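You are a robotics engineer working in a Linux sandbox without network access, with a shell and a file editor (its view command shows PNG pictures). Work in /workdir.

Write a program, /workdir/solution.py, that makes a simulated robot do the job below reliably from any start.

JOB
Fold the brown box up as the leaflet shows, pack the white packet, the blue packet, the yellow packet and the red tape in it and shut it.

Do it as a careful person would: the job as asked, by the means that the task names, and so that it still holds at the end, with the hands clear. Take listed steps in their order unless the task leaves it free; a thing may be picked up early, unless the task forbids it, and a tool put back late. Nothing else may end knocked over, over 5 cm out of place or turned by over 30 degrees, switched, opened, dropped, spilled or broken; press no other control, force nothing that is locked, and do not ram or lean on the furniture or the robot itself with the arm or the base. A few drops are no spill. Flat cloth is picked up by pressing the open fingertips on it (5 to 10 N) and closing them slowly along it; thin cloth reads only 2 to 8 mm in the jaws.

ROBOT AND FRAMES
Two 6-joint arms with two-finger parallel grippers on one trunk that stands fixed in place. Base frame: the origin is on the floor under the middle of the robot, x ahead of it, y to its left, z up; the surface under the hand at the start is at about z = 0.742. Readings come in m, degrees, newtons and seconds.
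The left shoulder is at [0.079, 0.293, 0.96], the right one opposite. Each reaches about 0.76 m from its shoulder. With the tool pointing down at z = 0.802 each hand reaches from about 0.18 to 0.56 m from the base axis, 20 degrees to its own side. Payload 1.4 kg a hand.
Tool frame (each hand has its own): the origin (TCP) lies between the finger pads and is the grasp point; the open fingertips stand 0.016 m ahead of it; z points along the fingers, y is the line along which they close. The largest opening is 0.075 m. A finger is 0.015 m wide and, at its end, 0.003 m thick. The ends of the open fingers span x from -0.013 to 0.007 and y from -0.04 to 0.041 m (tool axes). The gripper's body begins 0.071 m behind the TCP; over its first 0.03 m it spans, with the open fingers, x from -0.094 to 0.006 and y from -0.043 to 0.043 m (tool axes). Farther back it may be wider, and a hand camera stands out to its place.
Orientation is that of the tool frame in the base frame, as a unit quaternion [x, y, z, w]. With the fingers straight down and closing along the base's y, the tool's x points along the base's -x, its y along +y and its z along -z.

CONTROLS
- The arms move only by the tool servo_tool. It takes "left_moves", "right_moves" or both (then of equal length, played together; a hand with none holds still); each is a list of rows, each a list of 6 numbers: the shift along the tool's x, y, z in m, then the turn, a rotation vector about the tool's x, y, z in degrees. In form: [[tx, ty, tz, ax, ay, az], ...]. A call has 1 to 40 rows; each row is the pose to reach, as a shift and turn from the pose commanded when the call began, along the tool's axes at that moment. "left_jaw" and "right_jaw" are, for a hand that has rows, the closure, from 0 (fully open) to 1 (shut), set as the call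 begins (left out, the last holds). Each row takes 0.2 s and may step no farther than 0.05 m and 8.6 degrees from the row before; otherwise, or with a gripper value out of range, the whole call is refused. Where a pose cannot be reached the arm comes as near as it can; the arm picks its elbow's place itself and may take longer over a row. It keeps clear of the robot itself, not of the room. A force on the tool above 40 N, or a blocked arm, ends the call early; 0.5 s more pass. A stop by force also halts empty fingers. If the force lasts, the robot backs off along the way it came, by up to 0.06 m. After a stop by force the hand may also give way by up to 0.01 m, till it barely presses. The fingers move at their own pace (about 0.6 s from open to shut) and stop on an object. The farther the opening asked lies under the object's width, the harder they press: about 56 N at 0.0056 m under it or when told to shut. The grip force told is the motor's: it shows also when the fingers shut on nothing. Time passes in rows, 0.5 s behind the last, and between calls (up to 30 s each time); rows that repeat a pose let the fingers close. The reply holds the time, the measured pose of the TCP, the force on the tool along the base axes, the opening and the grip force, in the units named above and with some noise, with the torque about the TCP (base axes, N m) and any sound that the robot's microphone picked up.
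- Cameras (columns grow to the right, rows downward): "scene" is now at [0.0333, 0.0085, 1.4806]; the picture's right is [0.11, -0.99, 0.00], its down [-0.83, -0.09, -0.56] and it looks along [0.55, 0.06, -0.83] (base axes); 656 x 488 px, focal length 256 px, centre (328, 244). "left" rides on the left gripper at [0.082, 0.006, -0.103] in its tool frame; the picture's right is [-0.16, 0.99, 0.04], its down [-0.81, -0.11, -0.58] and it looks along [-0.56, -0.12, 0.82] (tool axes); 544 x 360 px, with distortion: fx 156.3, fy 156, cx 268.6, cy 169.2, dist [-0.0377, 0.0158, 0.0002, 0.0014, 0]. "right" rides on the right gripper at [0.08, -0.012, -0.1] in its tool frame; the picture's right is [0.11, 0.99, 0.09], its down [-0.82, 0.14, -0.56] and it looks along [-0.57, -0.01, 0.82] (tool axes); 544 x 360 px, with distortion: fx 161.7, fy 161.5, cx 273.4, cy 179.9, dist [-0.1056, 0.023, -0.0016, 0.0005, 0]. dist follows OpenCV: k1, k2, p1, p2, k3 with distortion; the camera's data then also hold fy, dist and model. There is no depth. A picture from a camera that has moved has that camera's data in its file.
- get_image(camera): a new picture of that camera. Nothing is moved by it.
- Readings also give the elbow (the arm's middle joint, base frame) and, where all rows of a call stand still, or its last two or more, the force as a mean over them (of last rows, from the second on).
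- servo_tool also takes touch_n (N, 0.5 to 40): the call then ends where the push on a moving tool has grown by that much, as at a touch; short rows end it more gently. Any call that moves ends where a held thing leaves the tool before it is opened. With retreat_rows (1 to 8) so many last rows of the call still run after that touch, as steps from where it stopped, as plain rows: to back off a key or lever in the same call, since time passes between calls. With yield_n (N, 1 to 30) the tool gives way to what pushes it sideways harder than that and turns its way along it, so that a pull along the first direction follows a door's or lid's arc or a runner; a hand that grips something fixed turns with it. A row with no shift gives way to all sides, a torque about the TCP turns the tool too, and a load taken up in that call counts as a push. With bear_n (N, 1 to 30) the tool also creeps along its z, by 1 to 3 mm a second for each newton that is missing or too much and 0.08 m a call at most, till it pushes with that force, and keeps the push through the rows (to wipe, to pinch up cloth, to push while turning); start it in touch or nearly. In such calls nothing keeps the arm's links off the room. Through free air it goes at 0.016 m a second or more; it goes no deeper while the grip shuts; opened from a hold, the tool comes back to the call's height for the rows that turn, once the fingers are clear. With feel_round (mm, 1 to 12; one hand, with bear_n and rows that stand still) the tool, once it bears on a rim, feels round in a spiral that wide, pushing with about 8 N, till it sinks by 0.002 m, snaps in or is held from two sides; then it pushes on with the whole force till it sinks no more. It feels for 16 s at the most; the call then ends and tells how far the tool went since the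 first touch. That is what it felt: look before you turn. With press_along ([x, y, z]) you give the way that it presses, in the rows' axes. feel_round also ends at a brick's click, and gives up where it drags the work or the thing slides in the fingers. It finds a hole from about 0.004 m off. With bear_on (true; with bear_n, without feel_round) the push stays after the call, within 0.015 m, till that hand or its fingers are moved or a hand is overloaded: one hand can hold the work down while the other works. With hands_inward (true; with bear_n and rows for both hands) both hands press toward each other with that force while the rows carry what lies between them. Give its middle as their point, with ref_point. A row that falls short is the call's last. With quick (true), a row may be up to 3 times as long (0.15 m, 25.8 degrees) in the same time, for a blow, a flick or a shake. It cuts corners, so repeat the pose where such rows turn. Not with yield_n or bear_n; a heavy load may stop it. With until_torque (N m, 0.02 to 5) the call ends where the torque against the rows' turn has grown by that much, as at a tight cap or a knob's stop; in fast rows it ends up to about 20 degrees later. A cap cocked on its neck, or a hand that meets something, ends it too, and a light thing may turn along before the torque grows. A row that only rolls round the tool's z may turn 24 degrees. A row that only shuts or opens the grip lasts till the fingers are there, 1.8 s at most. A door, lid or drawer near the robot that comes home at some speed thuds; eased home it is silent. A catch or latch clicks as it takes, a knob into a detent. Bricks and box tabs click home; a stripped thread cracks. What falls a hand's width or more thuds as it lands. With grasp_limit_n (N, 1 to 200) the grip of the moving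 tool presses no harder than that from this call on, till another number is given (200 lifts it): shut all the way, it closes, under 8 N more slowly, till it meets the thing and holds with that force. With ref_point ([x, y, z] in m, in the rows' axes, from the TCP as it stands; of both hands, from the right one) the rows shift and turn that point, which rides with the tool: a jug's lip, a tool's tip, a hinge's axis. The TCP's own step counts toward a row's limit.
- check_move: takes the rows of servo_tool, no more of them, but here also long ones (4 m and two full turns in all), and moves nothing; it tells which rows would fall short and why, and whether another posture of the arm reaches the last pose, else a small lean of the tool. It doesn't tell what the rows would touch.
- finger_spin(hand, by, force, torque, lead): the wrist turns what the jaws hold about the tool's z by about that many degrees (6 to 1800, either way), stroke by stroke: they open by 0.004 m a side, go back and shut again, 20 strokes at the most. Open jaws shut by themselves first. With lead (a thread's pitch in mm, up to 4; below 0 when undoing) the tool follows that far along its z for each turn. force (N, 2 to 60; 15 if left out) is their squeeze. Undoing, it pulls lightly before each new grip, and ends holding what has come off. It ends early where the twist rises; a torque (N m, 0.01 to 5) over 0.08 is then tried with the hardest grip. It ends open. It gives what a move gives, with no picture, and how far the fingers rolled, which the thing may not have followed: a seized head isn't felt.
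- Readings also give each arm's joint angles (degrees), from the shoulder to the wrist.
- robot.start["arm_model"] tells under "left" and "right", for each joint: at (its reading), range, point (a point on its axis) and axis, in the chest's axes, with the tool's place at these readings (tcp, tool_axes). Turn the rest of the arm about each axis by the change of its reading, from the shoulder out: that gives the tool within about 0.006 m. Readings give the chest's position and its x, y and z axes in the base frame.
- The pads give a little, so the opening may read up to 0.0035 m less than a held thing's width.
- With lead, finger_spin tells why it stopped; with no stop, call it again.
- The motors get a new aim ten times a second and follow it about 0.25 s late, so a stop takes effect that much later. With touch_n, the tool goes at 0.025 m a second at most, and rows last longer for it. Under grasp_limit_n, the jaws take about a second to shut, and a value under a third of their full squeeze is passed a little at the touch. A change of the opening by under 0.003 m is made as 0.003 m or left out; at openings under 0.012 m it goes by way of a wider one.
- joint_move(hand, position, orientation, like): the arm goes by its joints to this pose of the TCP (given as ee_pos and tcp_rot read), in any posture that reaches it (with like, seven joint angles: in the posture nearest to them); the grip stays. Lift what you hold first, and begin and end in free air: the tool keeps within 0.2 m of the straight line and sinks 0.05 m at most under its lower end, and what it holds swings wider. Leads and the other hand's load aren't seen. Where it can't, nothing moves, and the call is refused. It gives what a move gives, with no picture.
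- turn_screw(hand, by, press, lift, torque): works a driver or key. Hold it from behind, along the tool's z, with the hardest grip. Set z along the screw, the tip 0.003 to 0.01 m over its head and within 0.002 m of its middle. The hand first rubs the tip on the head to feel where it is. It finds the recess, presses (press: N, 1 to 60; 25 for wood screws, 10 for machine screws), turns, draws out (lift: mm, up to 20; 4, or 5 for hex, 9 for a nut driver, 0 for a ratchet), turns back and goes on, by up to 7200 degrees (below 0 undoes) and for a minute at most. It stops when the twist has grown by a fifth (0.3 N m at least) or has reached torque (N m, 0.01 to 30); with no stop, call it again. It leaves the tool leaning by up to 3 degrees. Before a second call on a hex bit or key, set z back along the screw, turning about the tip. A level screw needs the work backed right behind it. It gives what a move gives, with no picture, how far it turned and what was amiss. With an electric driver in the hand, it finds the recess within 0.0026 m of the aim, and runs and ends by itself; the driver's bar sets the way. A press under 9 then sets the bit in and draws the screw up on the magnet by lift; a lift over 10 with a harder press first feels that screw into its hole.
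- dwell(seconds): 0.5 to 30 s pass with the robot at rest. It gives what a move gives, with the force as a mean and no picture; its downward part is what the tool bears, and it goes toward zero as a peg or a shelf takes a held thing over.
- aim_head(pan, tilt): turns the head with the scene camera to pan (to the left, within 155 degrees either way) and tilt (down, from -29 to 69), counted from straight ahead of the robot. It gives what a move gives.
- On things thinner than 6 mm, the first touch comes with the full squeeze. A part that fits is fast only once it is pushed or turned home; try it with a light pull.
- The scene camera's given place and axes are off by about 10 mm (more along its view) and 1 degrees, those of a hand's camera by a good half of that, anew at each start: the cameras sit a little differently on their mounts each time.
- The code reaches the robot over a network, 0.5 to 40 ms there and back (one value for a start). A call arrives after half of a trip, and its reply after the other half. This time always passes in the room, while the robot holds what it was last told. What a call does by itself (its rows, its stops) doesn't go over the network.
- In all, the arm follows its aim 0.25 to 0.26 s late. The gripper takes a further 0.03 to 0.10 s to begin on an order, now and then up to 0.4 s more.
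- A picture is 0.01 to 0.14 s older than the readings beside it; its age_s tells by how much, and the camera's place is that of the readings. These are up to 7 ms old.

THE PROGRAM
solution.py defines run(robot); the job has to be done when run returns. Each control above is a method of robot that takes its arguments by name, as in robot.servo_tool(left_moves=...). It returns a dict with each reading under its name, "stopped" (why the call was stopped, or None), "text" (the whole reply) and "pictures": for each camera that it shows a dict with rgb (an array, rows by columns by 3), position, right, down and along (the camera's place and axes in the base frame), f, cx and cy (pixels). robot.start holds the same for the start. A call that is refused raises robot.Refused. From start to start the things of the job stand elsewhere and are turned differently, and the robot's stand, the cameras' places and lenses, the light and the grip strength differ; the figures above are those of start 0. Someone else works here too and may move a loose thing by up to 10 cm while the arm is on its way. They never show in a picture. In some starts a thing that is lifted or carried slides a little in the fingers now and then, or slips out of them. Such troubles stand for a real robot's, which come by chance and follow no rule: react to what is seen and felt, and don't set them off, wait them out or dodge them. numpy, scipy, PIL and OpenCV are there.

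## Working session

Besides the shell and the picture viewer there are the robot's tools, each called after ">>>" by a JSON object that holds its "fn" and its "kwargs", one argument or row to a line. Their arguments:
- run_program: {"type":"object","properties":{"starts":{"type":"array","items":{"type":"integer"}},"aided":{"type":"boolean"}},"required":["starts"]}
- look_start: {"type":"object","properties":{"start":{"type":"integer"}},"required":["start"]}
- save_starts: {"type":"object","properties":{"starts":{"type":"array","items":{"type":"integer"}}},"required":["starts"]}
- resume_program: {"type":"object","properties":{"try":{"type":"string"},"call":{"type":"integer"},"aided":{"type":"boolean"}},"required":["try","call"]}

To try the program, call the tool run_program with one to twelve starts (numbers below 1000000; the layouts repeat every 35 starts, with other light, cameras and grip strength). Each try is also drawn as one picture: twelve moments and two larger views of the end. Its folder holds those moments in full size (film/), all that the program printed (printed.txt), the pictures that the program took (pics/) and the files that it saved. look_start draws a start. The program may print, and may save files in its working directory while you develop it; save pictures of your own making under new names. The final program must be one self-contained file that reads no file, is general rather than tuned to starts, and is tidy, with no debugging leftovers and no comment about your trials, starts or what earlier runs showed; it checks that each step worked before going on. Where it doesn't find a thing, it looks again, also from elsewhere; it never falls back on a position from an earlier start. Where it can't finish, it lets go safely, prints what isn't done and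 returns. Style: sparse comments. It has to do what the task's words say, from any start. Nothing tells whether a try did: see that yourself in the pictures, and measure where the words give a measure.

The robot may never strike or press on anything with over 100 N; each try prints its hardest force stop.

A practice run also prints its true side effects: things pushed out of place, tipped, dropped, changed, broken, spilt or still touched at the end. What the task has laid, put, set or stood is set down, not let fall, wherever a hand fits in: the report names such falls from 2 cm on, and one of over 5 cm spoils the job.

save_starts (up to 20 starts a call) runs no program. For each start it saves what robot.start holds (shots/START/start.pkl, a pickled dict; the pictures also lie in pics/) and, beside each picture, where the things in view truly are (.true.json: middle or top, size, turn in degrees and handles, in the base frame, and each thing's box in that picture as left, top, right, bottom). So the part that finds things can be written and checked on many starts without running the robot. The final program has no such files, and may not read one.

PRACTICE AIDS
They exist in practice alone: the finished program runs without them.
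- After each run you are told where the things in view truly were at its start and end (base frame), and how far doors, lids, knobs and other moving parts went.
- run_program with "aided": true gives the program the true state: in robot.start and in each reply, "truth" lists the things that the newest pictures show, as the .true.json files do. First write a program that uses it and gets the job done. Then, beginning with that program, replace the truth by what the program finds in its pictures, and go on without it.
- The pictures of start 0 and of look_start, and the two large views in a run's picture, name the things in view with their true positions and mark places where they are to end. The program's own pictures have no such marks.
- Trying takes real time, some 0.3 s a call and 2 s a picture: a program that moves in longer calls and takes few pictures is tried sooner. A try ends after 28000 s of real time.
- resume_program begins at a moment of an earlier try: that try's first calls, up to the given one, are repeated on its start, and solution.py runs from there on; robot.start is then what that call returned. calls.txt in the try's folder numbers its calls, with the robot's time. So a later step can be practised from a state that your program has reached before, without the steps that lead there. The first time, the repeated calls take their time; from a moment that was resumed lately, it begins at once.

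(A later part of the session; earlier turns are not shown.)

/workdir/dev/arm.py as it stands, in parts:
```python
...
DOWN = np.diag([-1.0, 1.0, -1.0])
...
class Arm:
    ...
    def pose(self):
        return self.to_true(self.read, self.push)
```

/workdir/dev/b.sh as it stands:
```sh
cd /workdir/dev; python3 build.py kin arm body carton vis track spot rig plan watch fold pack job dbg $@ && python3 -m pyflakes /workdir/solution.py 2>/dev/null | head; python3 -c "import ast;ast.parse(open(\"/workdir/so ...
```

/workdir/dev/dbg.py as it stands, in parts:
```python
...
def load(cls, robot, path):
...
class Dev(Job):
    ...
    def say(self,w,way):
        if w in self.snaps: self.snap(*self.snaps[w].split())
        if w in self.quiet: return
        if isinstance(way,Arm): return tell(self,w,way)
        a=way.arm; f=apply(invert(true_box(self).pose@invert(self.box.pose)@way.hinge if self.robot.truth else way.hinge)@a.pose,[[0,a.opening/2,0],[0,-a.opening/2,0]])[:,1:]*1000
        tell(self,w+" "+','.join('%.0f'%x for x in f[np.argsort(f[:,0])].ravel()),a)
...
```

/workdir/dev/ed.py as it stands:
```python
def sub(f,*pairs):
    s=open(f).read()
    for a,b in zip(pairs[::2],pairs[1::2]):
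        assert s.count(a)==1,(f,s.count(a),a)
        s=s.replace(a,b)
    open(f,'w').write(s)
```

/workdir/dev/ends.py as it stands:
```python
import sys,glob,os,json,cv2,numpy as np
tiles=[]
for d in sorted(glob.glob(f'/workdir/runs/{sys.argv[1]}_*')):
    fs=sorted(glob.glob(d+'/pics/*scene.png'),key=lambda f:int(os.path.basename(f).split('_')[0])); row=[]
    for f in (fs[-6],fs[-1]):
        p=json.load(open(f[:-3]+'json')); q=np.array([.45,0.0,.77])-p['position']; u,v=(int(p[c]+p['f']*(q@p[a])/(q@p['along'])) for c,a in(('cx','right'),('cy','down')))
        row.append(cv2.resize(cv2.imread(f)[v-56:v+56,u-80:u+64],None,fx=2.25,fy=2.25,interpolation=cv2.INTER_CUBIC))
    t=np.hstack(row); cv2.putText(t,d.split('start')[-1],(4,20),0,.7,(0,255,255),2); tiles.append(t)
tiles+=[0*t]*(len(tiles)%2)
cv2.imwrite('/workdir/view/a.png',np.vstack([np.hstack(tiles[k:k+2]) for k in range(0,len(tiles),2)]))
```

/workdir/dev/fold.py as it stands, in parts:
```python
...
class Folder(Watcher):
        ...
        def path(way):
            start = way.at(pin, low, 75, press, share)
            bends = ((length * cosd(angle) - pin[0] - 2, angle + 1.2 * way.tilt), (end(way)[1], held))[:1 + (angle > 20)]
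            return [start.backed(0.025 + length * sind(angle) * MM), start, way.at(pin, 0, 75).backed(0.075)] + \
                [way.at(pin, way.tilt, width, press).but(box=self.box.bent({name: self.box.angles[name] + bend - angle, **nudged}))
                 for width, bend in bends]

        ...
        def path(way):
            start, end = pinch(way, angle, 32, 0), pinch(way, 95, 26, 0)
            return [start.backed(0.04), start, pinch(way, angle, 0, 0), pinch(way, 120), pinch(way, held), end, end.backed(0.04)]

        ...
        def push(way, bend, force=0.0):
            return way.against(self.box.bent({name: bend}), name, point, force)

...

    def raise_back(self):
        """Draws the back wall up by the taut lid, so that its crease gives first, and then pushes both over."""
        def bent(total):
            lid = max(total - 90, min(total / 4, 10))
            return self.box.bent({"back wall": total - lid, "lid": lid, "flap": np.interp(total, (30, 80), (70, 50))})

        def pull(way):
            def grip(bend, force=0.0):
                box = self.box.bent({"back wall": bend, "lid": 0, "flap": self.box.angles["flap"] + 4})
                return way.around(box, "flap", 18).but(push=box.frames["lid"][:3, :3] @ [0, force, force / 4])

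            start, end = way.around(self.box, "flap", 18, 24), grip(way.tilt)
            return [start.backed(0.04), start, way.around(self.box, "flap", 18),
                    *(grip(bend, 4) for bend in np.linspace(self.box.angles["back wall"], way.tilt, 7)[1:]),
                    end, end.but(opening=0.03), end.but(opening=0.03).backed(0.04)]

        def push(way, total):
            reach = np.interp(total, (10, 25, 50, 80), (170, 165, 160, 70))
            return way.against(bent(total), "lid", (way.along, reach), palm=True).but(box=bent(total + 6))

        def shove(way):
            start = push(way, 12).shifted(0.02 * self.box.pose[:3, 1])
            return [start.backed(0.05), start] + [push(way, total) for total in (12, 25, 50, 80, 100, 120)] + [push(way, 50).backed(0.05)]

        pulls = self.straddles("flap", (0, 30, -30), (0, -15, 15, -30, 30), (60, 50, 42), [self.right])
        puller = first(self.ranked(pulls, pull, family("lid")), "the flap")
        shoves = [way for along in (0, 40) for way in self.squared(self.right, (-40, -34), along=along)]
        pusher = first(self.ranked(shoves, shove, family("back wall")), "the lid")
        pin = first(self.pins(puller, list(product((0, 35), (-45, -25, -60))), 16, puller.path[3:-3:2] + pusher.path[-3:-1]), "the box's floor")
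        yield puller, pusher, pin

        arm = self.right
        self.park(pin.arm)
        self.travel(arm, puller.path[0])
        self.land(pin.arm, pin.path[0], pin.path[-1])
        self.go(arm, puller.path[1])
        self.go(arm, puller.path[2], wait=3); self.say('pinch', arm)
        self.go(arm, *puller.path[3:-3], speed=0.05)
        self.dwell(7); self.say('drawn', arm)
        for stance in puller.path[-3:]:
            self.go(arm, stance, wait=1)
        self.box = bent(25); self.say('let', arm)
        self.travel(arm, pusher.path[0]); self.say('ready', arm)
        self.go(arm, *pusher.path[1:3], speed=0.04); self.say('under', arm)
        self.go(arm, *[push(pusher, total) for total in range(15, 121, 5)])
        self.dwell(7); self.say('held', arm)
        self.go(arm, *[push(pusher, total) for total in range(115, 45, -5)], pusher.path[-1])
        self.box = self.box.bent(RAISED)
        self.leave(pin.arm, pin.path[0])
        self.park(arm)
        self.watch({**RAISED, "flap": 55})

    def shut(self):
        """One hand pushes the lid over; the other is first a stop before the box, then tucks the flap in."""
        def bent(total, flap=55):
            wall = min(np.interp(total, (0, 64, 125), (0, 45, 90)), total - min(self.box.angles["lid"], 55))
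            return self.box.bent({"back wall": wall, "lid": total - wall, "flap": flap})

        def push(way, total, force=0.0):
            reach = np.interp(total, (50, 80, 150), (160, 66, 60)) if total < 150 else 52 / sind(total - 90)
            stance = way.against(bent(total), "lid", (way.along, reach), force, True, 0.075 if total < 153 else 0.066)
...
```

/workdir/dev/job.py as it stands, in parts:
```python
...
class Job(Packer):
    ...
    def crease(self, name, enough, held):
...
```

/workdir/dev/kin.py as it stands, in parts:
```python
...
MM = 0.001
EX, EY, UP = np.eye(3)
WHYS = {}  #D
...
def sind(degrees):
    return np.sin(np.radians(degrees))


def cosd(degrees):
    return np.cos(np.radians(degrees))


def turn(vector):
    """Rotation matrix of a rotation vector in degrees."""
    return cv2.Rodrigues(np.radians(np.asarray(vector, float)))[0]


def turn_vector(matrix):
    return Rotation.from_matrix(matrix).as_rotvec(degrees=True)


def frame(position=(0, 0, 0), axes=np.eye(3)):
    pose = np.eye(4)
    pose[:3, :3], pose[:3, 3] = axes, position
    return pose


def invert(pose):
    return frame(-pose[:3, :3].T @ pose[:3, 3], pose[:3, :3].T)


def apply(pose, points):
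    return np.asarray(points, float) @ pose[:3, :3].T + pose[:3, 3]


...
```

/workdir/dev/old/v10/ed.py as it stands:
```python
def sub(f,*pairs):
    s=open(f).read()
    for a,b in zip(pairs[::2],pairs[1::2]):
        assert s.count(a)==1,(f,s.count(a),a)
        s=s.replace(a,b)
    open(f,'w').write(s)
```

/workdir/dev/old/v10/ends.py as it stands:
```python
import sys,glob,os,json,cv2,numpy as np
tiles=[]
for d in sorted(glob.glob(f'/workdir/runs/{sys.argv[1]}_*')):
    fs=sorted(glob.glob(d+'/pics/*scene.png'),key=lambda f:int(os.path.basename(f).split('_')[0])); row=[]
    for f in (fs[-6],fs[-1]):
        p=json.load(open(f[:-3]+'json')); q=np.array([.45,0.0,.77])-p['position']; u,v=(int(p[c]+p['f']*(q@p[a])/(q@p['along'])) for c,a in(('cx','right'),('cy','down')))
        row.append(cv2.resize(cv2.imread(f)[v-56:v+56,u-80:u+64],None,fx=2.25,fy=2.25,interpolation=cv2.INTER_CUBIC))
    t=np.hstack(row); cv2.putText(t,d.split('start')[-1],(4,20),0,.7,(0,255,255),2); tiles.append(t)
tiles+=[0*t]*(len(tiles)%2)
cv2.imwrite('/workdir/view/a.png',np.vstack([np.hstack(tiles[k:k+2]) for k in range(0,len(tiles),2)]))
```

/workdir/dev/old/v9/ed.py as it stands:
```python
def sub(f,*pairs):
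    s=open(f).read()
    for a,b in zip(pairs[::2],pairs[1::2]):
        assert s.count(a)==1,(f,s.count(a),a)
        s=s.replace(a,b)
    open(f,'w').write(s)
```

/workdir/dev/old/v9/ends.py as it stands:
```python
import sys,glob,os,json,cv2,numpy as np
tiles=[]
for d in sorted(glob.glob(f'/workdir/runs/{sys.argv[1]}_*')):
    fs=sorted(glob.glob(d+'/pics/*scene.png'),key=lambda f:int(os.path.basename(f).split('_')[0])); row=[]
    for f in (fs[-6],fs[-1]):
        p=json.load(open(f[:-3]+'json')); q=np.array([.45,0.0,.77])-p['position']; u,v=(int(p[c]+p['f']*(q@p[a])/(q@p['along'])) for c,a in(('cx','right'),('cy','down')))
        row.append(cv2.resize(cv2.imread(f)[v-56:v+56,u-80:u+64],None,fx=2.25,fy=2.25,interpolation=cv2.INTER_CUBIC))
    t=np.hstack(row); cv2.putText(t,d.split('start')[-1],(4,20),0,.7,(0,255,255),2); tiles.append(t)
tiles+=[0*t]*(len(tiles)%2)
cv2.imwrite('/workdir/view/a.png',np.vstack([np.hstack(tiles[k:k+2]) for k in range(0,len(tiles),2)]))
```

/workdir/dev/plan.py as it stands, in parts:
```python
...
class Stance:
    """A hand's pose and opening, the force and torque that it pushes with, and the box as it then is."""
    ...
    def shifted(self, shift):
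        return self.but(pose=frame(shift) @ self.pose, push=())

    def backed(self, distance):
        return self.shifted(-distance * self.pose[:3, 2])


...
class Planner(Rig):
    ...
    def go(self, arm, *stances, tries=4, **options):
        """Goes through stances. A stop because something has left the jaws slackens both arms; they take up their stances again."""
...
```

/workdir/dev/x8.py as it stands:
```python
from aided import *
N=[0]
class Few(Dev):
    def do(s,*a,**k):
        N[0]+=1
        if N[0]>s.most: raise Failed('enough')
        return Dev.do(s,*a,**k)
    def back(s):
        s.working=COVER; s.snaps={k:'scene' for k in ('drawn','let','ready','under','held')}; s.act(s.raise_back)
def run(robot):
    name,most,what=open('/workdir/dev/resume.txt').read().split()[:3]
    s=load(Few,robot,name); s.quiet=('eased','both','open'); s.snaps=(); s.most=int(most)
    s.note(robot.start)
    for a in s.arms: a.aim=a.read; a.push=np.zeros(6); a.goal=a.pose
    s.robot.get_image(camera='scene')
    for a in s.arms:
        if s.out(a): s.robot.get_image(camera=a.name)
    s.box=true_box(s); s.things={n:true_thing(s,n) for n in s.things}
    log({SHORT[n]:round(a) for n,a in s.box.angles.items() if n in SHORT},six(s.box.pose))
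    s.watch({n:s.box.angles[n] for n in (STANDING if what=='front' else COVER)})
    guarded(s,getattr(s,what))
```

View /workdir/view/a.png

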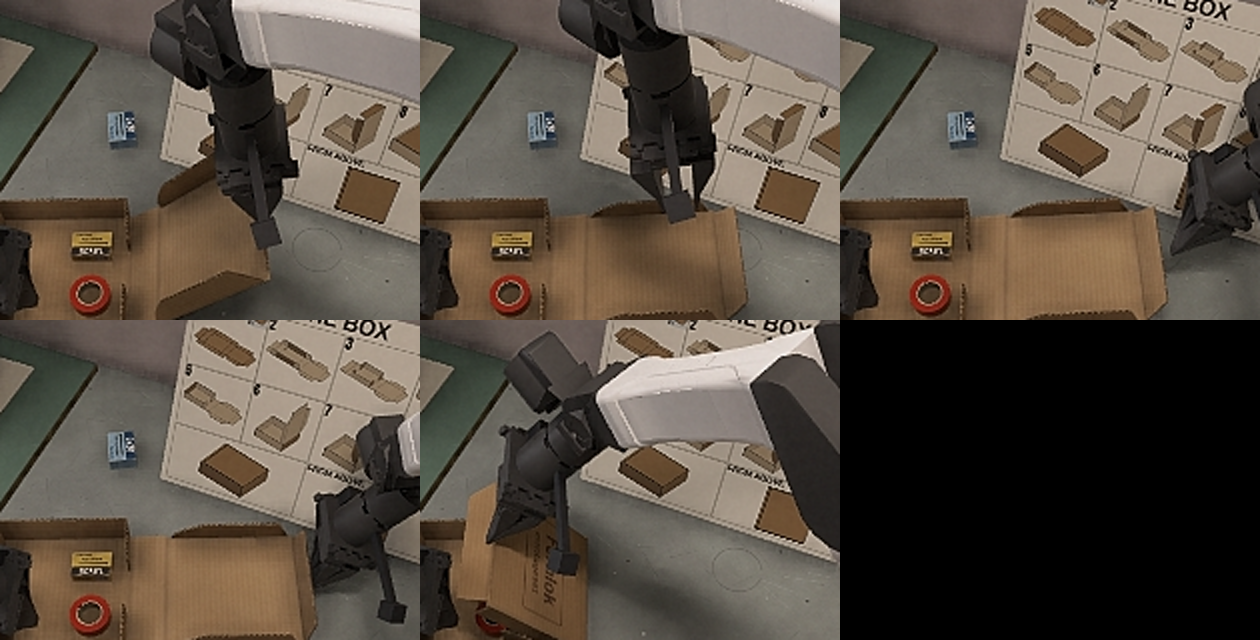

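```bash
cd /workdir/dev; python3 - <<'EOF'
from ed import sub
sub('x8.py',"('drawn','let','ready','under','held')","('under','up')")
sub('fold.py','''        self.go(arm, *[push(pusher, total) for total in range(15, 121, 5)])
''','''        # A finger that meets the lid's end lifts it by friction; pressed hard there, the lid would buckle at its crease.
        slack = max((arm.pose - arm.goal)[:3, 3] @ self.box.pose[:3, 1] - 0.005, 0)
        stances = [push(pusher, total).shifted(np.interp(total, (30, 60), (slack, 0)) * bent(total).frames["lid"][:3, 1])
                   for total in (12, *range(15, 121, 5))]
        while 'up' in self.snaps and len(stances) > 9: self.go(arm, *stances[:2]); self.say('up', arm); stances = stances[2:]  #D
        self.go(arm, *stances)
''', "; self.say('let', arm)", "", "; self.say('ready', arm)", "")
EOF
bash b.sh aided x8; cd ..; grep "^[0-9]* raise_back r([^)]*\(42\|50\))" runs/119_*/log.txt runs/120_*/log.txt | cut -c1-90
```

```text
runs/119_start611/log.txt:737 raise_back r(0,180,0,42)0.1 r(-34,0,180,0)0.1 l(30,0,-20)0.6
runs/119_start628/log.txt:640 raise_back r(0,180,15,42)0.7 r(-40,0,180,40)0.7 l(15,-45,-35
runs/119_start646/log.txt:844 raise_back r(0,180,0,42)0.2 r(-34,0,180,0)0.2 l(30,0,-20)0.4
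runs/119_start681/log.txt:790 raise_back r(0,180,0,42)0.1 r(-40,0,180,0)0.2 l(30,0,-20)0.4
runs/119_start716/log.txt:744 raise_back r(0,180,0,42)0.5 r(-40,0,180,0)0.6 l(15,-45,-35)0
runs/120_start616/log.txt:794 raise_back r(-30,180,15,50)1.0 r(-40,0,180,0)1.0 l(15,-45,-3
runs/120_start628/log.txt:618 raise_back r(0,180,15,42)0.7 r(-40,0,180,40)0.5 l(15,-45,-35
```

>>> {"fn": "resume_program", "kwargs": {
  "try": "121_start751",
  "call": 760,
  "aided": true
}}

```text
start 751: the program ran to its end; ended at 1713 s after 44 calls; force stops 0; side effects: none; picture: runs/128_start751/film.png
truly, at the start (base frame, m): brown box middle [0.315, -0.138, 0.736], turned 146.0 degrees; white packet middle [0.426, 0.205, 0.746], turned -108.0 degrees; brown box inside top [0.314, -0.14, 0.738], turned 146.0 degrees; blue packet middle [0.469, 0.127, 0.745], turned -112.0 degrees; yellow packet middle [0.369, 0.112, 0.745], turned 29.0 degrees; red tape middle [0.547, 0.008, 0.744], turned 51.0 degrees; brown box right front ear middle [0.287, 0.029, 0.736], turned to -0.0 degrees (shut 90.0, open 0.0); brown box inner wall middle [0.416, 0.01, 0.736], turned to 0.0 degrees (shut 90.0, open 0.0); brown box right side middle [0.218, -0.072, 0.736], turned to 0.0 degrees (shut 90.0, open 0.0); brown box back wall middle [0.246, -0.239, 0.736], turned to -0.0 degrees (shut 90.0, open 0.0); brown box wall top middle [0.4, -0.014, 0.736], turned to -0.0 degrees (shut 90.0, open 0.0); brown box left side middle [0.411, -0.204, 0.736], turned to 0.0 degrees (shut 90.0, open 0.0); brown box front wall middle [0.384, -0.037, 0.736], turned to -0.0 degrees (shut 90.0, open 0.0); brown box right back ear middle [0.149, -0.173, 0.736], turned to 0.0 degrees (shut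 90.0, open 0.0); brown box left back ear middle [0.343, -0.305, 0.736], turned to 0.0 degrees (shut 90.0, open 0.0); large buffing wheel middle [0.475, 0.294, 0.742], turned -151.0 degrees
truly, at the end (base frame, m): brown box middle [0.416, 0.073, 0.736], turned 165.0 degrees; white packet middle [0.232, -0.092, 0.746], turned 111.0 degrees; brown box inside top [0.416, 0.071, 0.738], turned 165.0 degrees; blue packet middle [0.638, -0.066, 0.745], turned 171.0 degrees; yellow packet middle [0.448, 0.04, 0.748], turned 86.0 degrees; red tape middle [0.373, 0.057, 0.747], turned 93.0 degrees; brown box right front ear middle [0.381, 0.18, 0.762], turned to 89.6 degrees (shut 90.0, open 0.0); brown box wall top middle [0.441, 0.163, 0.787], turned to 93.9 degrees (shut 90.0, open 0.0); brown box right side middle [0.328, 0.097, 0.762], turned to 89.9 degrees (shut 90.0, open 0.0); brown box inner wall middle [0.44, 0.16, 0.762], turned to 85.2 degrees (shut 90.0, open 0.0); brown box front wall middle [0.442, 0.167, 0.762], turned to 89.5 degrees (shut 90.0, open 0.0); brown box right back ear middle [0.331, 0.0, 0.762], turned to 91.0 degrees (shut 90.0, open 0.0); brown box left side middle [0.505, 0.049, 0.762], turned to 89.7 degrees (shut 90.0, open 0.0); large buffing wheel middle [0.475, 0.294, 0.742], turned -151.0 degrees; brown box back wall middle [0.385, -0.043, 0.747], turned to 23.3 degrees (shut 90.0, open 0.0); brown box left back ear middle [0.453, -0.034, 0.762], turned to 88.3 degrees (shut 90.0, open 0.0)
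truly, parts that move: brown box right front ear turns from 90 (shut) to 0 (open) degrees: -0 at the start, -0 to 89.6 on the way, 89.6 at the end; brown box inner wall turns from 90 (shut) to 0 (open) degrees: 0 at the start, 0 to 85.2 on the way, 85.2 at the end; brown box right side turns from 90 (shut) to 0 (open) degrees: 0 at the start, 0 to 90 on the way, 89.9 at the end; brown box back wall turns from 90 (shut) to 0 (open) degrees: -0 at the start, -0 to 53.7 on the way, 23.3 at the end; brown box wall top turns from 90 (shut) to 0 (open) degrees: -0 at the start, -0 to 94 on the way, 93.9 at the end; brown box left side turns from 90 (shut) to 0 (open) degrees: 0 at the start, 0 to 89.7 on the way, 89.7 at the end; brown box front wall turns from 90 (shut) to 0 (open) degrees: -0 at the start, -0 to 89.5 on the way, 89.5 at the end; brown box right back ear turns from 90 (shut) to 0 (open) degrees: 0 at the start, 0 to 147.2 on the way, 91 at the end
```

```bash
cd /workdir/runs/128_start751; cut -c1-110 log.txt | tail -n +7
```

```text
  806 under: r 1,335,9 e1,16,-7 F0,6,-1 | Y=441,21,748/74 flap=73 lid=-4
  808 up: r 1,335,27 e1,8,-4 F0,3,-1 | flap=67 lid=-3
  810 up: r -0,322,70 e-0,8,-1 F-2,1,-0 | flap=55 lid=2
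  812 up: r -0,307,102 e-0,13,-4 F1,7,1 | lid=7
  814 up: r 0,284,134 e0,18,-3 F-1,8,5 | flap=54 lid=14
  816 up: r 1,236,157 e1,7,9 F1,4,6 | lid=62
  818 up: r 0,187,140 e0,2,-1 F1,2,0 | lid=56
  820 up: r 1,148,126 e1,4,-1 F2,2,-0 | bw=23 lid=66
  822 held: r 0,71,116 e0,7,3 F1,3,2 | Lw=105 R=373,57,747/93 RBe=147 Rw=100 Y=448,40,748/86 bw=54 lid=73
  827 see2 0.75 bw=26/23 lid=31 flap=37
DONE 827 0
```

```bash
cd /workdir/dev; python3 - <<'EOF'
from ed import sub
import re
s=open('fold.py').read()
a=s.index("        # A finger that meets the lid's end"); b=s.index("        while 'up' in self.snaps")
s=s[:a]+'''        stances = [push(pusher, total) for total in range(70 if low else 15, 121, 5)]
        if low:
            radius = np.hypot(*apply(invert(hinge), arm.pose[:3, 3])[1:]) / MM - 5
            stances = [at_end(pusher, total, radius) for total in np.linspace(0.7, 62, 13)] + stances
'''+s[b:]
open('fold.py','w').write(s)
sub('fold.py','''        def shove(way):
            start = push(way, 12).shifted(0.02 * self.box.pose[:3, 1])
            return [start.backed(0.05), start] + [push(way, total) for total in (12, 25, 50, 80, 100, 120)] + [push(way, 50).backed(0.05)]
''','''        def at_end(way, total, radius=226):
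            """A lid that falls back too low to get under is lifted by its end, on a circle lest it buckle."""
            place = np.array([way.along, radius * cosd(total), radius * sind(total)]) * MM
            return Stance(frame(apply(hinge, place), way.axes), box=bent(total + 6))

        def shove(way):
            rise = [at_end(way, total) for total in (0.7, 30, 62)] if low else [push(way, total) for total in (12, 25, 50)]
            start = rise[0].shifted(0.02 * self.box.pose[:3, 1])
            return [start.backed(0.05), start, *rise, *(push(way, total) for total in (80, 100, 120)), push(way, 50).backed(0.05)]
''','''        shoves = [way for along''','''        hinge, low = self.box.crease("back wall")[0], puller.tilt < 60 and self.box.angles["back wall"] < 15
        shoves = [way for along''')
EOF
bash b.sh aided x8
```

```text
(no output)
```

>>> {"fn": "resume_program", "kwargs": {
  "try": "121_start751",
  "call": 760,
  "aided": true
}}

```text
start 751: the program ran to its end; ended at 1638 s after 6 calls; force stops 0; side effects: none; picture: runs/129_start751/film.png
truly, at the start (base frame, m): brown box middle [0.315, -0.138, 0.736], turned 146.0 degrees; white packet middle [0.426, 0.205, 0.746], turned -108.0 degrees; brown box inside top [0.314, -0.14, 0.738], turned 146.0 degrees; blue packet middle [0.469, 0.127, 0.745], turned -112.0 degrees; yellow packet middle [0.369, 0.112, 0.745], turned 29.0 degrees; red tape middle [0.547, 0.008, 0.744], turned 51.0 degrees; brown box right front ear middle [0.287, 0.029, 0.736], turned to -0.0 degrees (shut 90.0, open 0.0); brown box inner wall middle [0.416, 0.01, 0.736], turned to 0.0 degrees (shut 90.0, open 0.0); brown box right side middle [0.218, -0.072, 0.736], turned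 to 0.0 degrees (shut 90.0, open 0.0); brown box back wall middle [0.246, -0.239, 0.736], turned to -0.0 degrees (shut 90.0, open 0.0); brown box wall top middle [0.4, -0.014, 0.736], turned to -0.0 degrees (shut 90.0, open 0.0); brown box left side middle [0.411, -0.204, 0.736], turned to 0.0 degrees (shut 90.0, open 0.0); brown box front wall middle [0.384, -0.037, 0.736], turned to -0.0 degrees (shut 90.0, open 0.0); brown box right back ear middle [0.149, -0.173, 0.736], turned to 0.0 degrees (shut 90.0, open 0.0); brown box left back ear middle [0.343, -0.305, 0.736], turned to 0.0 degrees (shut 90.0, open 0.0); large buffing wheel middle [0.475, 0.294, 0.742], turned -151.0 degrees
truly, at the end (base frame, m): brown box middle [0.416, 0.073, 0.736], turned 165.0 degrees; white packet middle [0.232, -0.092, 0.746], turned 111.0 degrees; brown box inside top [0.416, 0.072, 0.738], turned 165.0 degrees; blue packet middle [0.638, -0.066, 0.745], turned 171.0 degrees; yellow packet middle [0.441, 0.021, 0.748], turned 74.0 degrees; red tape middle [0.368, 0.038, 0.747], turned 104.0 degrees; brown box lid flap middle [0.325, -0.258, 0.753], turned to 53.3 degrees (shut 90.0, open 0.0); brown box left lid wing middle [0.433, -0.183, 0.756], turned to 97.5 degrees (shut 90.0, open 0.0); brown box lid middle [0.353, -0.157, 0.737], turned to -0.0 degrees (shut 90.0, open 0.0); brown box right lid wing middle [0.27, -0.138, 0.757], turned to 94.7 degrees (shut 90.0, open 0.0); box leaflet middle [0.516, -0.335, 0.868], turned -128.0 degrees; brown box back wall middle [0.384, -0.045, 0.737], turned to 0.0 degrees (shut 90.0, open 0.0); brown box left back ear middle [0.452, -0.034, 0.762], turned to 87.6 degrees (shut 90.0, open 0.0); brown box right back ear middle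 [0.331, 0.0, 0.762], turned to 90.3 degrees (shut 90.0, open 0.0); medium buffing wheel middle [0.418, 0.386, 0.742], turned -97.0 degrees; brown box left side middle [0.505, 0.049, 0.762], turned to 89.7 degrees (shut 90.0, open 0.0)
truly, parts that move: brown box right front ear turns from 90 (shut) to 0 (open) degrees: -0 at the start, -0 to -0 on the way, -0 at the end; brown box inner wall turns from 90 (shut) to 0 (open) degrees: 0 at the start, 0 to 85.2 on the way, 85.2 at the end; brown box right side turns from 90 (shut) to 0 (open) degrees: 0 at the start, 0 to 90 on the way, 90 at the end; brown box back wall turns from 90 (shut) to 0 (open) degrees: -0 at the start, -0 to -0 on the way, 0 at the end; brown box wall top turns from 90 (shut) to 0 (open) degrees: -0 at the start, -0 to 94 on the way, 94 at the end; brown box left side turns from 90 (shut) to 0 (open) degrees: 0 at the start, 0 to 89.7 on the way, 89.7 at the end; brown box front wall turns from 90 (shut) to 0 (open) degrees: -0 at the start, -0 to 89.5 on the way, 89.5 at the end; brown box right back ear turns from 90 (shut) to 0 (open) degrees: 0 at the start, 0 to 90.3 on the way, 90.3 at the end
```

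```bash
cd /workdir/runs/129_start751; cut -c1-140 log.txt | tail -n +4
```

```text
END 789 NoWay('no hand gets at the lid') {'reach': 102, 'touched': 6, 'leaflet': 16, 'plate': 14} [('guarded', 2588), ('back', 2606), ('act'
```

```bash
cd /workdir/dev; cat > t16.py <<'EOF'
from dbg import *
class T(Dev):
    def ease(s,arm,path,touched,others):
        if len(path)==9 and arm is s.right and 'back wall' in touched:
            out=[]
            for st in path:
                WHYS.clear(); e=Dev.ease(s,arm,[st],touched,others); out.append('%.1f'%e if e>=0 else ''.join(WHYS)[:3])
            if sum(o[0].isalpha() for o in out)<=3: print('  ',np.round(turn_vector(s.box.pose[:3,:3].T@path[0].pose[:3,:3]@DOWN.T@turn(180*UP))),*out)
        return Dev.ease(s,arm,path,touched,others)
for n in '127_start751/789 119_start611/737 119_start646/844 119_start681/790 120_start628/618 122_start751/783'.split():
    s=load(T,None,n); print(n)
    try: print(*map(describe,next(s.raise_back())))
    except NoWay as e: print(e)
EOF
OMP_NUM_THREADS=1 python3 t16.py
```

```text
127_start751/789Traceback (most recent call last):
  File "/workdir/dev/t16.py", line 12, in <module>
    try: print(*map(describe,next(s.raise_back())))
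                             ~~~~^^^^^^^^^^^^^^^^
  File "/workdir/dev/fold.py", line 336, in raise_back
    pusher = first(self.ranked(shoves, shove, family("back wall")), "the lid")
  File "/workdir/dev/plan.py", line 62, in first
    for way in ways:
               ^^^^
  File "/workdir/dev/plan.py", line 154, in ranked
    ease = self.ease(way.arm, way.path, touched, others[way.arm])
  File "/workdir/dev/t16.py", line 8, in ease
    if sum(o[0].isalpha() for o in out)<=3: print('  ',np.round(turn_vector(s.box.pose[:3,:3].T@path[0].pose[:3,:3]@DOWN.T@turn(180*UP))),*out)
       ~~~^^^^^^^^^^^^^^^^^^^^^^^^^^^^^
  File "/workdir/dev/t16.py", line 8, in <genexpr>
    if sum(o[0].isalpha() for o in out)<=3: print('  ',np.round(turn_vector(s.box.pose[:3,:3].T@path[0].pose[:3,:3]@DOWN.T@turn(180*UP))),*out)
           ~^^^
IndexError: string index out of range
```

```bash
cd /workdir/dev; sed -i "s/''.join(WHYS)\[:3\])/(''.join(WHYS)+'x')[:3])/" t16.py; OMP_NUM_THREADS=1 python3 t16.py
```

```text
127_start751/789
   [-40.  -0.  -0.] x x x 1.0 1.0 1.0 1.0 1.0 1.0
   [-40.  -0.  -0.] x x x 1.0 1.0 1.0 1.0 1.0 1.0
   [-34.  -0.  -0.] 0.5 x x 1.0 1.0 1.0 1.0 1.0 1.0
   [-34.  -0.  -0.] x x x 1.0 1.0 1.0 1.0 1.0 1.0
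   [-40.  14.  -5.] x 0.3 0.3 1.0 1.0 1.0 1.0 1.0 1.0
   [-40. -14.   5.] x x x 1.0 1.0 1.0 1.0 1.0 1.0
   [-40. -14.   5.] x 0.1 x 1.0 1.0 1.0 1.0 1.0 1.0
   [-34.  15.  -4.] x 0.4 x 1.0 1.0 1.0 1.0 1.0 1.0
   [-34. -15.   4.] x x x 1.0 1.0 1.0 1.0 1.0 1.0
   [-34.  15.  -4.] x x x 0.5 1.0 1.0 1.0 1.0 0.4
   [-34. -15.   4.] 0.4 0.2 x 1.0 1.0 1.0 1.0 1.0 1.0
   [-39.  29. -10.] x x x 1.0 1.0 1.0 1.0 1.0 1.0
   [-33.  29.  -9.] x x x 1.0 1.0 1.0 1.0 1.0 1.0
   [-33.  39. -12.] x x x 0.0 1.0 1.0 1.0 1.0 1.0
no hand gets at the lid
119_start611/737
   [-40.  -0.  -0.] x x 0.3 1.0 1.0 1.0 1.0 1.0 1.0
   [-40.  -0.  -0.] x x x 0.0 1.0 1.0 1.0 1.0 0.7
   [-34.  -0.  -0.] x 0.1 x 1.0 1.0 1.0 1.0 1.0 1.0
   [-34.  -0.  -0.] x x x 0.2 1.0 1.0 1.0 1.0 1.0
   [-40.  14.  -5.] x x x 0.9 1.0 1.0 1.0 1.0 0.3
   [-40. -14.   5.] x x x 1.0 1.0 1.0 1.0 1.0 1.0
   [-40. -14.   5.] x x x 1.0 1.0 1.0 1.0 1.0 1.0
   [-34.  15.  -4.] x x x 1.0 1.0 1.0 1.0 1.0 0.6
   [-34. -15.   4.] x x x 1.0 1.0 1.0 1.0 1.0 1.0
   [-34. -15.   4.] 0.1 x x 1.0 1.0 1.0 1.0 1.0 1.0
no hand gets at the lid
119_start646/844
   [-40.  -0.  -0.] x 0.0 0.3 1.0 1.0 1.0 1.0 1.0 1.0
   [-40.  -0.  -0.] x x x 0.1 1.0 1.0 1.0 1.0 0.7
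   [-34.  -0.  -0.] 0.1 0.2 x 1.0 1.0 1.0 1.0 1.0 1.0
   [-34.  -0.  -0.] x x x 0.3 1.0 1.0 1.0 1.0 1.0
   [-40.  14.  -5.] x x x 0.9 1.0 1.0 1.0 1.0 0.3
   [-40. -14.   5.] x x x 1.0 1.0 1.0 1.0 1.0 1.0
   [-40. -14.   5.] x x x 1.0 1.0 1.0 1.0 1.0 1.0
   [-34.  15.  -4.] x x x 1.0 1.0 1.0 1.0 1.0 0.7
   [-34. -15.   4.] x x x 1.0 1.0 1.0 1.0 1.0 1.0
   [-34. -15.   4.] 0.3 x x 1.0 1.0 1.0 1.0 1.0 1.0
no hand gets at the lid
119_start681/790
   [-40.   0.  -0.] 0.2 x x 1.0 1.0 1.0 1.0 1.0 1.0
   [-40.   0.  -0.] x x x 1.0 1.0 1.0 1.0 1.0 1.0
   [-34.   0.  -0.] 0.6 x x 1.0 1.0 1.0 1.0 1.0 1.0
   [-34.   0.  -0.] x x x 1.0 1.0 1.0 1.0 1.0 1.0
   [-40.  14.  -5.] x x 0.2 1.0 1.0 1.0 1.0 1.0 1.0
   [-40. -14.   5.] x x x 1.0 1.0 1.0 1.0 1.0 1.0
   [-40.  14.  -5.] x x x 0.4 1.0 1.0 1.0 1.0 0.3
   [-40. -14.   5.] 0.1 0.1 x 1.0 1.0 1.0 1.0 1.0 1.0
   [-34.  15.  -4.] x x x 1.0 1.0 1.0 1.0 1.0 1.0
   [-34. -15.   4.] x x x 1.0 1.0 1.0 1.0 1.0 1.0
   [-34.  15.  -4.] x x x 0.6 1.0 1.0 1.0 1.0 1.0
   [-34. -15.   4.] 0.5 0.2 x 1.0 1.0 1.0 1.0 1.0 1.0
   [-39.  29. -10.] x x x 1.0 1.0 1.0 1.0 1.0 1.0
   [-33.  29.  -9.] x x x 1.0 1.0 1.0 1.0 1.0 1.0
   [-33.  39. -12.] x x x 0.3 1.0 1.0 1.0 1.0 1.0
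no hand gets at the lid
120_start628/618
   [-40.  -0.  -0.] x x x 1.0 1.0 1.0 1.0 1.0 1.0
   [-40.  -0.  -0.] 0.4 0.3 0.3 1.0 1.0 1.0 1.0 1.0 1.0
   [-34.  -0.  -0.] x x x 1.0 1.0 1.0 1.0 1.0 1.0
   [-34.  -0.  -0.] 0.5 0.6 x 1.0 1.0 1.0 1.0 1.0 1.0
   [-40.  14.  -5.] x 0.1 0.2 1.0 1.0 1.0 1.0 1.0 1.0
   [-40. -14.   5.] x x x 1.0 1.0 1.0 1.0 1.0 0.3
   [-40.  14.  -5.] x x x 0.9 1.0 1.0 1.0 1.0 0.4
   [-40. -14.   5.] x x x 1.0 1.0 1.0 1.0 1.0 0.9
   [-34.  15.  -4.] 0.1 0.1 x 1.0 1.0 1.0 1.0 1.0 1.0
   [-34. -15.   4.] x x x 1.0 0.9 1.0 1.0 1.0 0.2
   [-34.  15.  -4.] x x x 1.0 1.0 1.0 1.0 1.0 0.9
   [-34. -15.   4.] x x x 1.0 1.0 1.0 1.0 1.0 0.9
   [-39.  29. -10.] x x x 1.0 1.0 1.0 1.0 1.0 0.8
   [-33.  29.  -9.] x x x 1.0 1.0 1.0 1.0 1.0 1.0
   [-38.  38. -14.] x x x 0.4 1.0 1.0 1.0 1.0 1.0
r(0,180,15,42)0.7 r(-40,0,180,40)0.3 l(15,-45,-35)0.6
122_start751/783
   [-40.  -0.  -0.] x 0.1 0.1 1.0 1.0 1.0 1.0 1.0 1.0
   [-40.  -0.  -0.] x x x 1.0 1.0 1.0 1.0 1.0 1.0
   [-34.  -0.  -0.] 0.7 0.3 x 1.0 1.0 1.0 1.0 1.0 1.0
   [-34.  -0.  -0.] x x x 1.0 1.0 1.0 1.0 1.0 1.0
   [-40.  14.  -5.] x x x 1.0 1.0 1.0 1.0 1.0 1.0
   [-40. -14.   5.] x x x 1.0 1.0 1.0 1.0 1.0 1.0
   [-40. -14.   5.] 0.2 0.2 x 1.0 1.0 1.0 1.0 1.0 1.0
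   [-34.  15.  -4.] x x x 1.0 1.0 1.0 1.0 1.0 1.0
   [-34. -15.   4.] x x x 1.0 1.0 1.0 1.0 1.0 1.0
   [-34.  15.  -4.] x x x 0.1 1.0 1.0 1.0 1.0 1.0
   [-34. -15.   4.] 0.7 0.5 x 1.0 1.0 1.0 1.0 1.0 1.0
   [-39.  29. -10.] x x x 0.9 1.0 1.0 1.0 1.0 1.0
   [-33.  29.  -9.] x x x 1.0 1.0 1.0 1.0 1.0 1.0
no hand gets at the lid
```

```bash
cd /workdir/dev; python3 - <<'EOF'
from ed import sub
s=open('fold.py').read(); o=open('old/v10/fold.py').read()
cut=lambda t:(t.index('    def raise_back'),t.index('    def shut'))
a,b=cut(s); c,d=cut(o)
open('fold.py','w').write(s[:a]+o[c:d]+s[b:])
sub('fold.py','''"flap": self.box.angles["flap"] + 4})''','''"flap": self.box.angles["flap"] + 4 + way.tilt * bend / 60})''',
'18, 24), grip(way.tilt)','18, 24), grip(60)',
'''["back wall"], way.tilt, 7)''','''["back wall"], 60, 7)''',
'(60, 50, 42), [self.right]','(0, -10, -18, -26), [self.right]')
sub('t16.py','<=3','<=-1')
sub('x8.py',"('under','up')","('under','drawn')")
EOF
OMP_NUM_THREADS=1 python3 t16.py; bash b.sh aided x8
```

```text
127_start751/789
r(-30,180,15,-26)0.3 r(-34,0,180,0)0.3 l(30,0,-20)0.5
119_start611/737
no hand gets at the flap
119_start646/844
no hand gets at the flap
119_start681/790
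r(-30,180,15,-26)0.3 r(-40,0,180,0)0.2 l(30,0,-20)0.4
120_start628/618
r(-30,180,30,-18)0.4 r(-40,0,180,40)0.5 l(15,-45,-35)0.6
122_start751/783
r(-30,180,15,-26)0.1 r(-40,0,180,0)0.5 l(30,0,-20)0.4
```

```bash
cd /workdir; ls; ls runs | tail -20; cat dev/resume.txt 2>/dev/null; cat resume.txt 2>/dev/null; ls dev
```

```text
dev
pics
runs
shots
solution.py
start0
view
121_start743
121_start748
121_start751
121_start755
121_start758
121_start760
121_start762
121_start764
121_start766
121_start769
122_start736
122_start751
123_start736
124_start736
125_start736
126_start751
127_start751
128_start751
129_start751
m
122_start751/783 1 back
aided.py
arm.py
b.sh
blind.txt
body.py
brief.py
build.py
carton.py
dbg.py
e1.py
e2.py
e3.py
e4.py
e_.py
eall.sh
ed.py
ends.py
final.py
fold.py
fs.py
i1.py
i2.py
i3.py
i4.py
i5.py
i6.py
i7.py
iall.sh
job.py
k1.py
kin.py
last.sh
layouts.pkl
lint.py
log.txt
mall.sh
mock.py
mont.py
old
pack.py
plan.py
r1.py
r2.py
r3.py
r4.py
r5.py
resume.txt
rig.py
s1.py
s2.py
s3.py
show.py
spot.py
st1.py
sum.py
t1.py
t10.py
t11.py
t12.py
t13.py
t14.py
t15.py
t16.py
t2.py
t3.py
t4.py
t5.py
t6.py
t7.py
t8.py
t9.py
top.py
track.py
vis.py
w1.py
watch.py
x1.py
x2.py
x3.py
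x4.py
x5.py
x6.py
x7.py
x8.py
```

```bash
cd /workdir/dev; for f in arm.py body.py carton.py fold.py job.py kin.py pack.py plan.py rig.py spot.py top.py track.py vis.py watch.py; do if [ -f old/v10/$f ]; then diff -u old/v10/$f $f; fi; done; cat b.sh; cat x8.py
```

```text
--- old/v10/fold.py	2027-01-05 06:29:23.413282363 +0000
+++ fold.py	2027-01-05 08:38:06.876364989 +0000
@@ -191,7 +191,8 @@
 
         def loose(way, box, angle, height):
             crease = apply(invert(way.hinge) @ box.frames["wall top"], PANELS["wall top"].hinge[:3, 3])[1:] / MM
-            return way.at(crease + turn(angle * UP)[:2, :2] @ [height, 18], angle - 90, 30).but(box=box)
+            aside = max(18, 9 + 60 * sind(box.angles["front wall"] + box.crease("inner wall")[2] - angle))
+            return way.at(crease + turn(angle * UP)[:2, :2] @ [height, aside], angle - 90, aside + 12).but(box=box)
 
         def path(way):
             start, end = loose(way, self.box, slope, -5), loose(way, self.box.bent(CREASED), 72, 8)
@@ -241,6 +242,8 @@
         self.land(pin.arm, pin.path[0], pin.path[-1])
         self.go(arm, way.path[1], grasp_limit_n=200)
         for stance in way.path[2:14]:
+            if stance.opening < 0.07:
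+                self.go(arm, Stance(arm.goal, stance.opening, arm.push), wait=1, tries=1)
             self.insist(arm, stance, 11, "the front wall"); self.say('lift', way)
         for stance in way.path[14:-1]:
             self.go(arm, stance, speed=0.03, wait=2); self.say('roll', way)
@@ -304,12 +307,12 @@
 
         def pull(way):
             def grip(bend, force=0.0):
-                box = self.box.bent({"back wall": bend, "lid": 0, "flap": self.box.angles["flap"] + 4})
+                box = self.box.bent({"back wall": bend, "lid": 0, "flap": self.box.angles["flap"] + 4 + way.tilt * bend / 60})
                 return way.around(box, "flap", 18).but(push=box.frames["lid"][:3, :3] @ [0, force, force / 4])
 
-            start, end = way.around(self.box, "flap", 18, 24), grip(way.tilt)
+            start, end = way.around(self.box, "flap", 18, 24), grip(60)
             return [start.backed(0.04), start, way.around(self.box, "flap", 18),
-                    *(grip(bend, 4) for bend in np.linspace(self.box.angles["back wall"], way.tilt, 7)[1:]),
+                    *(grip(bend, 4) for bend in np.linspace(self.box.angles["back wall"], 60, 7)[1:]),
                     end, end.but(opening=0.03), end.but(opening=0.03).backed(0.04)]
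 
         def push(way, total):
@@ -320,7 +323,7 @@
             start = push(way, 12).shifted(0.02 * self.box.pose[:3, 1])
             return [start.backed(0.05), start] + [push(way, total) for total in (12, 25, 50, 80, 100, 120)] + [push(way, 50).backed(0.05)]
 
-        pulls = self.straddles("flap", (0, 30, -30), (0, -15, 15, -30, 30), (60, 50, 42), [self.right])
+        pulls = self.straddles("flap", (0, 30, -30), (0, -15, 15, -30, 30), (0, -10, -18, -26), [self.right])
         puller = first(self.ranked(pulls, pull, family("lid")), "the flap")
         shoves = [way for along in (0, 40) for way in self.squared(self.right, (-40, -34), along=along)]
         pusher = first(self.ranked(shoves, shove, family("back wall")), "the lid")
--- old/v10/job.py	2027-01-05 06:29:23.413660273 +0000
+++ job.py	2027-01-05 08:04:32.222151352 +0000
@@ -92,7 +92,7 @@
     def front(self):
         mends = [(self.lock_front, 0), (self.mend_front,), (self.lock_front, -45), (self.lock_front, 45)]
         pressed = False
-        for tries in range(14):
+        for tries in range(24):
             self.working = STANDING
             wall, bend = self.box.angles["front wall"], self.box.angles["wall top"] + self.box.angles["inner wall"]
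             if bend > 160:
--- old/v10/plan.py	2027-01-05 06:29:23.413973273 +0000
+++ plan.py	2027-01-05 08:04:32.221610222 +0000
@@ -222,11 +222,11 @@
             if self.out(arm):
                 self.travel(arm, Stance(self.parked(arm), None))
 
-    def go(self, arm, *stances, **options):
+    def go(self, arm, *stances, tries=4, **options):
         """Goes through stances. A stop because something has left the jaws slackens both arms; they take up their stances again."""
         jaws, other = options.pop("jaws", {arm: stances[-1].opening}), self.other(arm)
         paths, kept = {arm: [(stance.pose, stance.push) for stance in stances]}, [(other.goal, other.push)]
-        for _ in range(4):
+        for _ in range(tries):
             stopped = self.move(paths, jaws=jaws, **options)["stopped"]
             if "held thing" not in (stopped or "") or arm.opening < 0.0012:
                 break
@@ -254,7 +254,7 @@
         """Goes to a stance against a load, pushing with as much as it takes up to a limit."""
         for _ in range(5):
             push = arm.push + 0.7 * arm.lack()
-            self.go(arm, stance.but(push=push * most / max(np.linalg.norm(push), most)), speed=0.04)
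+            self.go(arm, stance.but(push=push * most / max(np.linalg.norm(push), most)), speed=0.04, tries=1)
             if gap(arm.pose, arm.goal)[0] < 0.005:
                 break
         if gap(arm.pose, arm.goal)[0] > 0.012 or arm.opening > stance.opening + 0.005:
cd /workdir/dev; python3 build.py kin arm body carton vis track spot rig plan watch fold pack job dbg $@ && python3 -m pyflakes /workdir/solution.py 2>/dev/null | head; python3 -c "import ast;ast.parse(open(\"/workdir/solution.py\").read())"
from aided import *
N=[0]
class Few(Dev):
    def do(s,*a,**k):
        N[0]+=1
        if N[0]>s.most: raise Failed('enough')
        return Dev.do(s,*a,**k)
    def back(s):
        s.working=COVER; s.snaps={k:'scene' for k in ('under','drawn')}; s.act(s.raise_back)
def run(robot):
    name,most,what=open('/workdir/dev/resume.txt').read().split()[:3]
    s=load(Few,robot,name); s.quiet=('eased','both','open'); s.snaps=(); s.most=int(most)
    s.note(robot.start)
    for a in s.arms: a.aim=a.read; a.push=np.zeros(6); a.goal=a.pose
    s.robot.get_image(camera='scene')
    for a in s.arms:
        if s.out(a): s.robot.get_image(camera=a.name)
    s.box=true_box(s); s.things={n:true_thing(s,n) for n in s.things}
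    log({SHORT[n]:round(a) for n,a in s.box.angles.items() if n in SHORT},six(s.box.pose))
    s.watch({n:s.box.angles[n] for n in (STANDING if what=='front' else COVER)})
    guarded(s,getattr(s,what))
```

```bash
cd /workdir/dev; python3 ends.py 121; ls -la ../view/a.png
```

```text
-rw-r--r-- 1 agent agent 2822595 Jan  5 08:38 ../view/a.png
```

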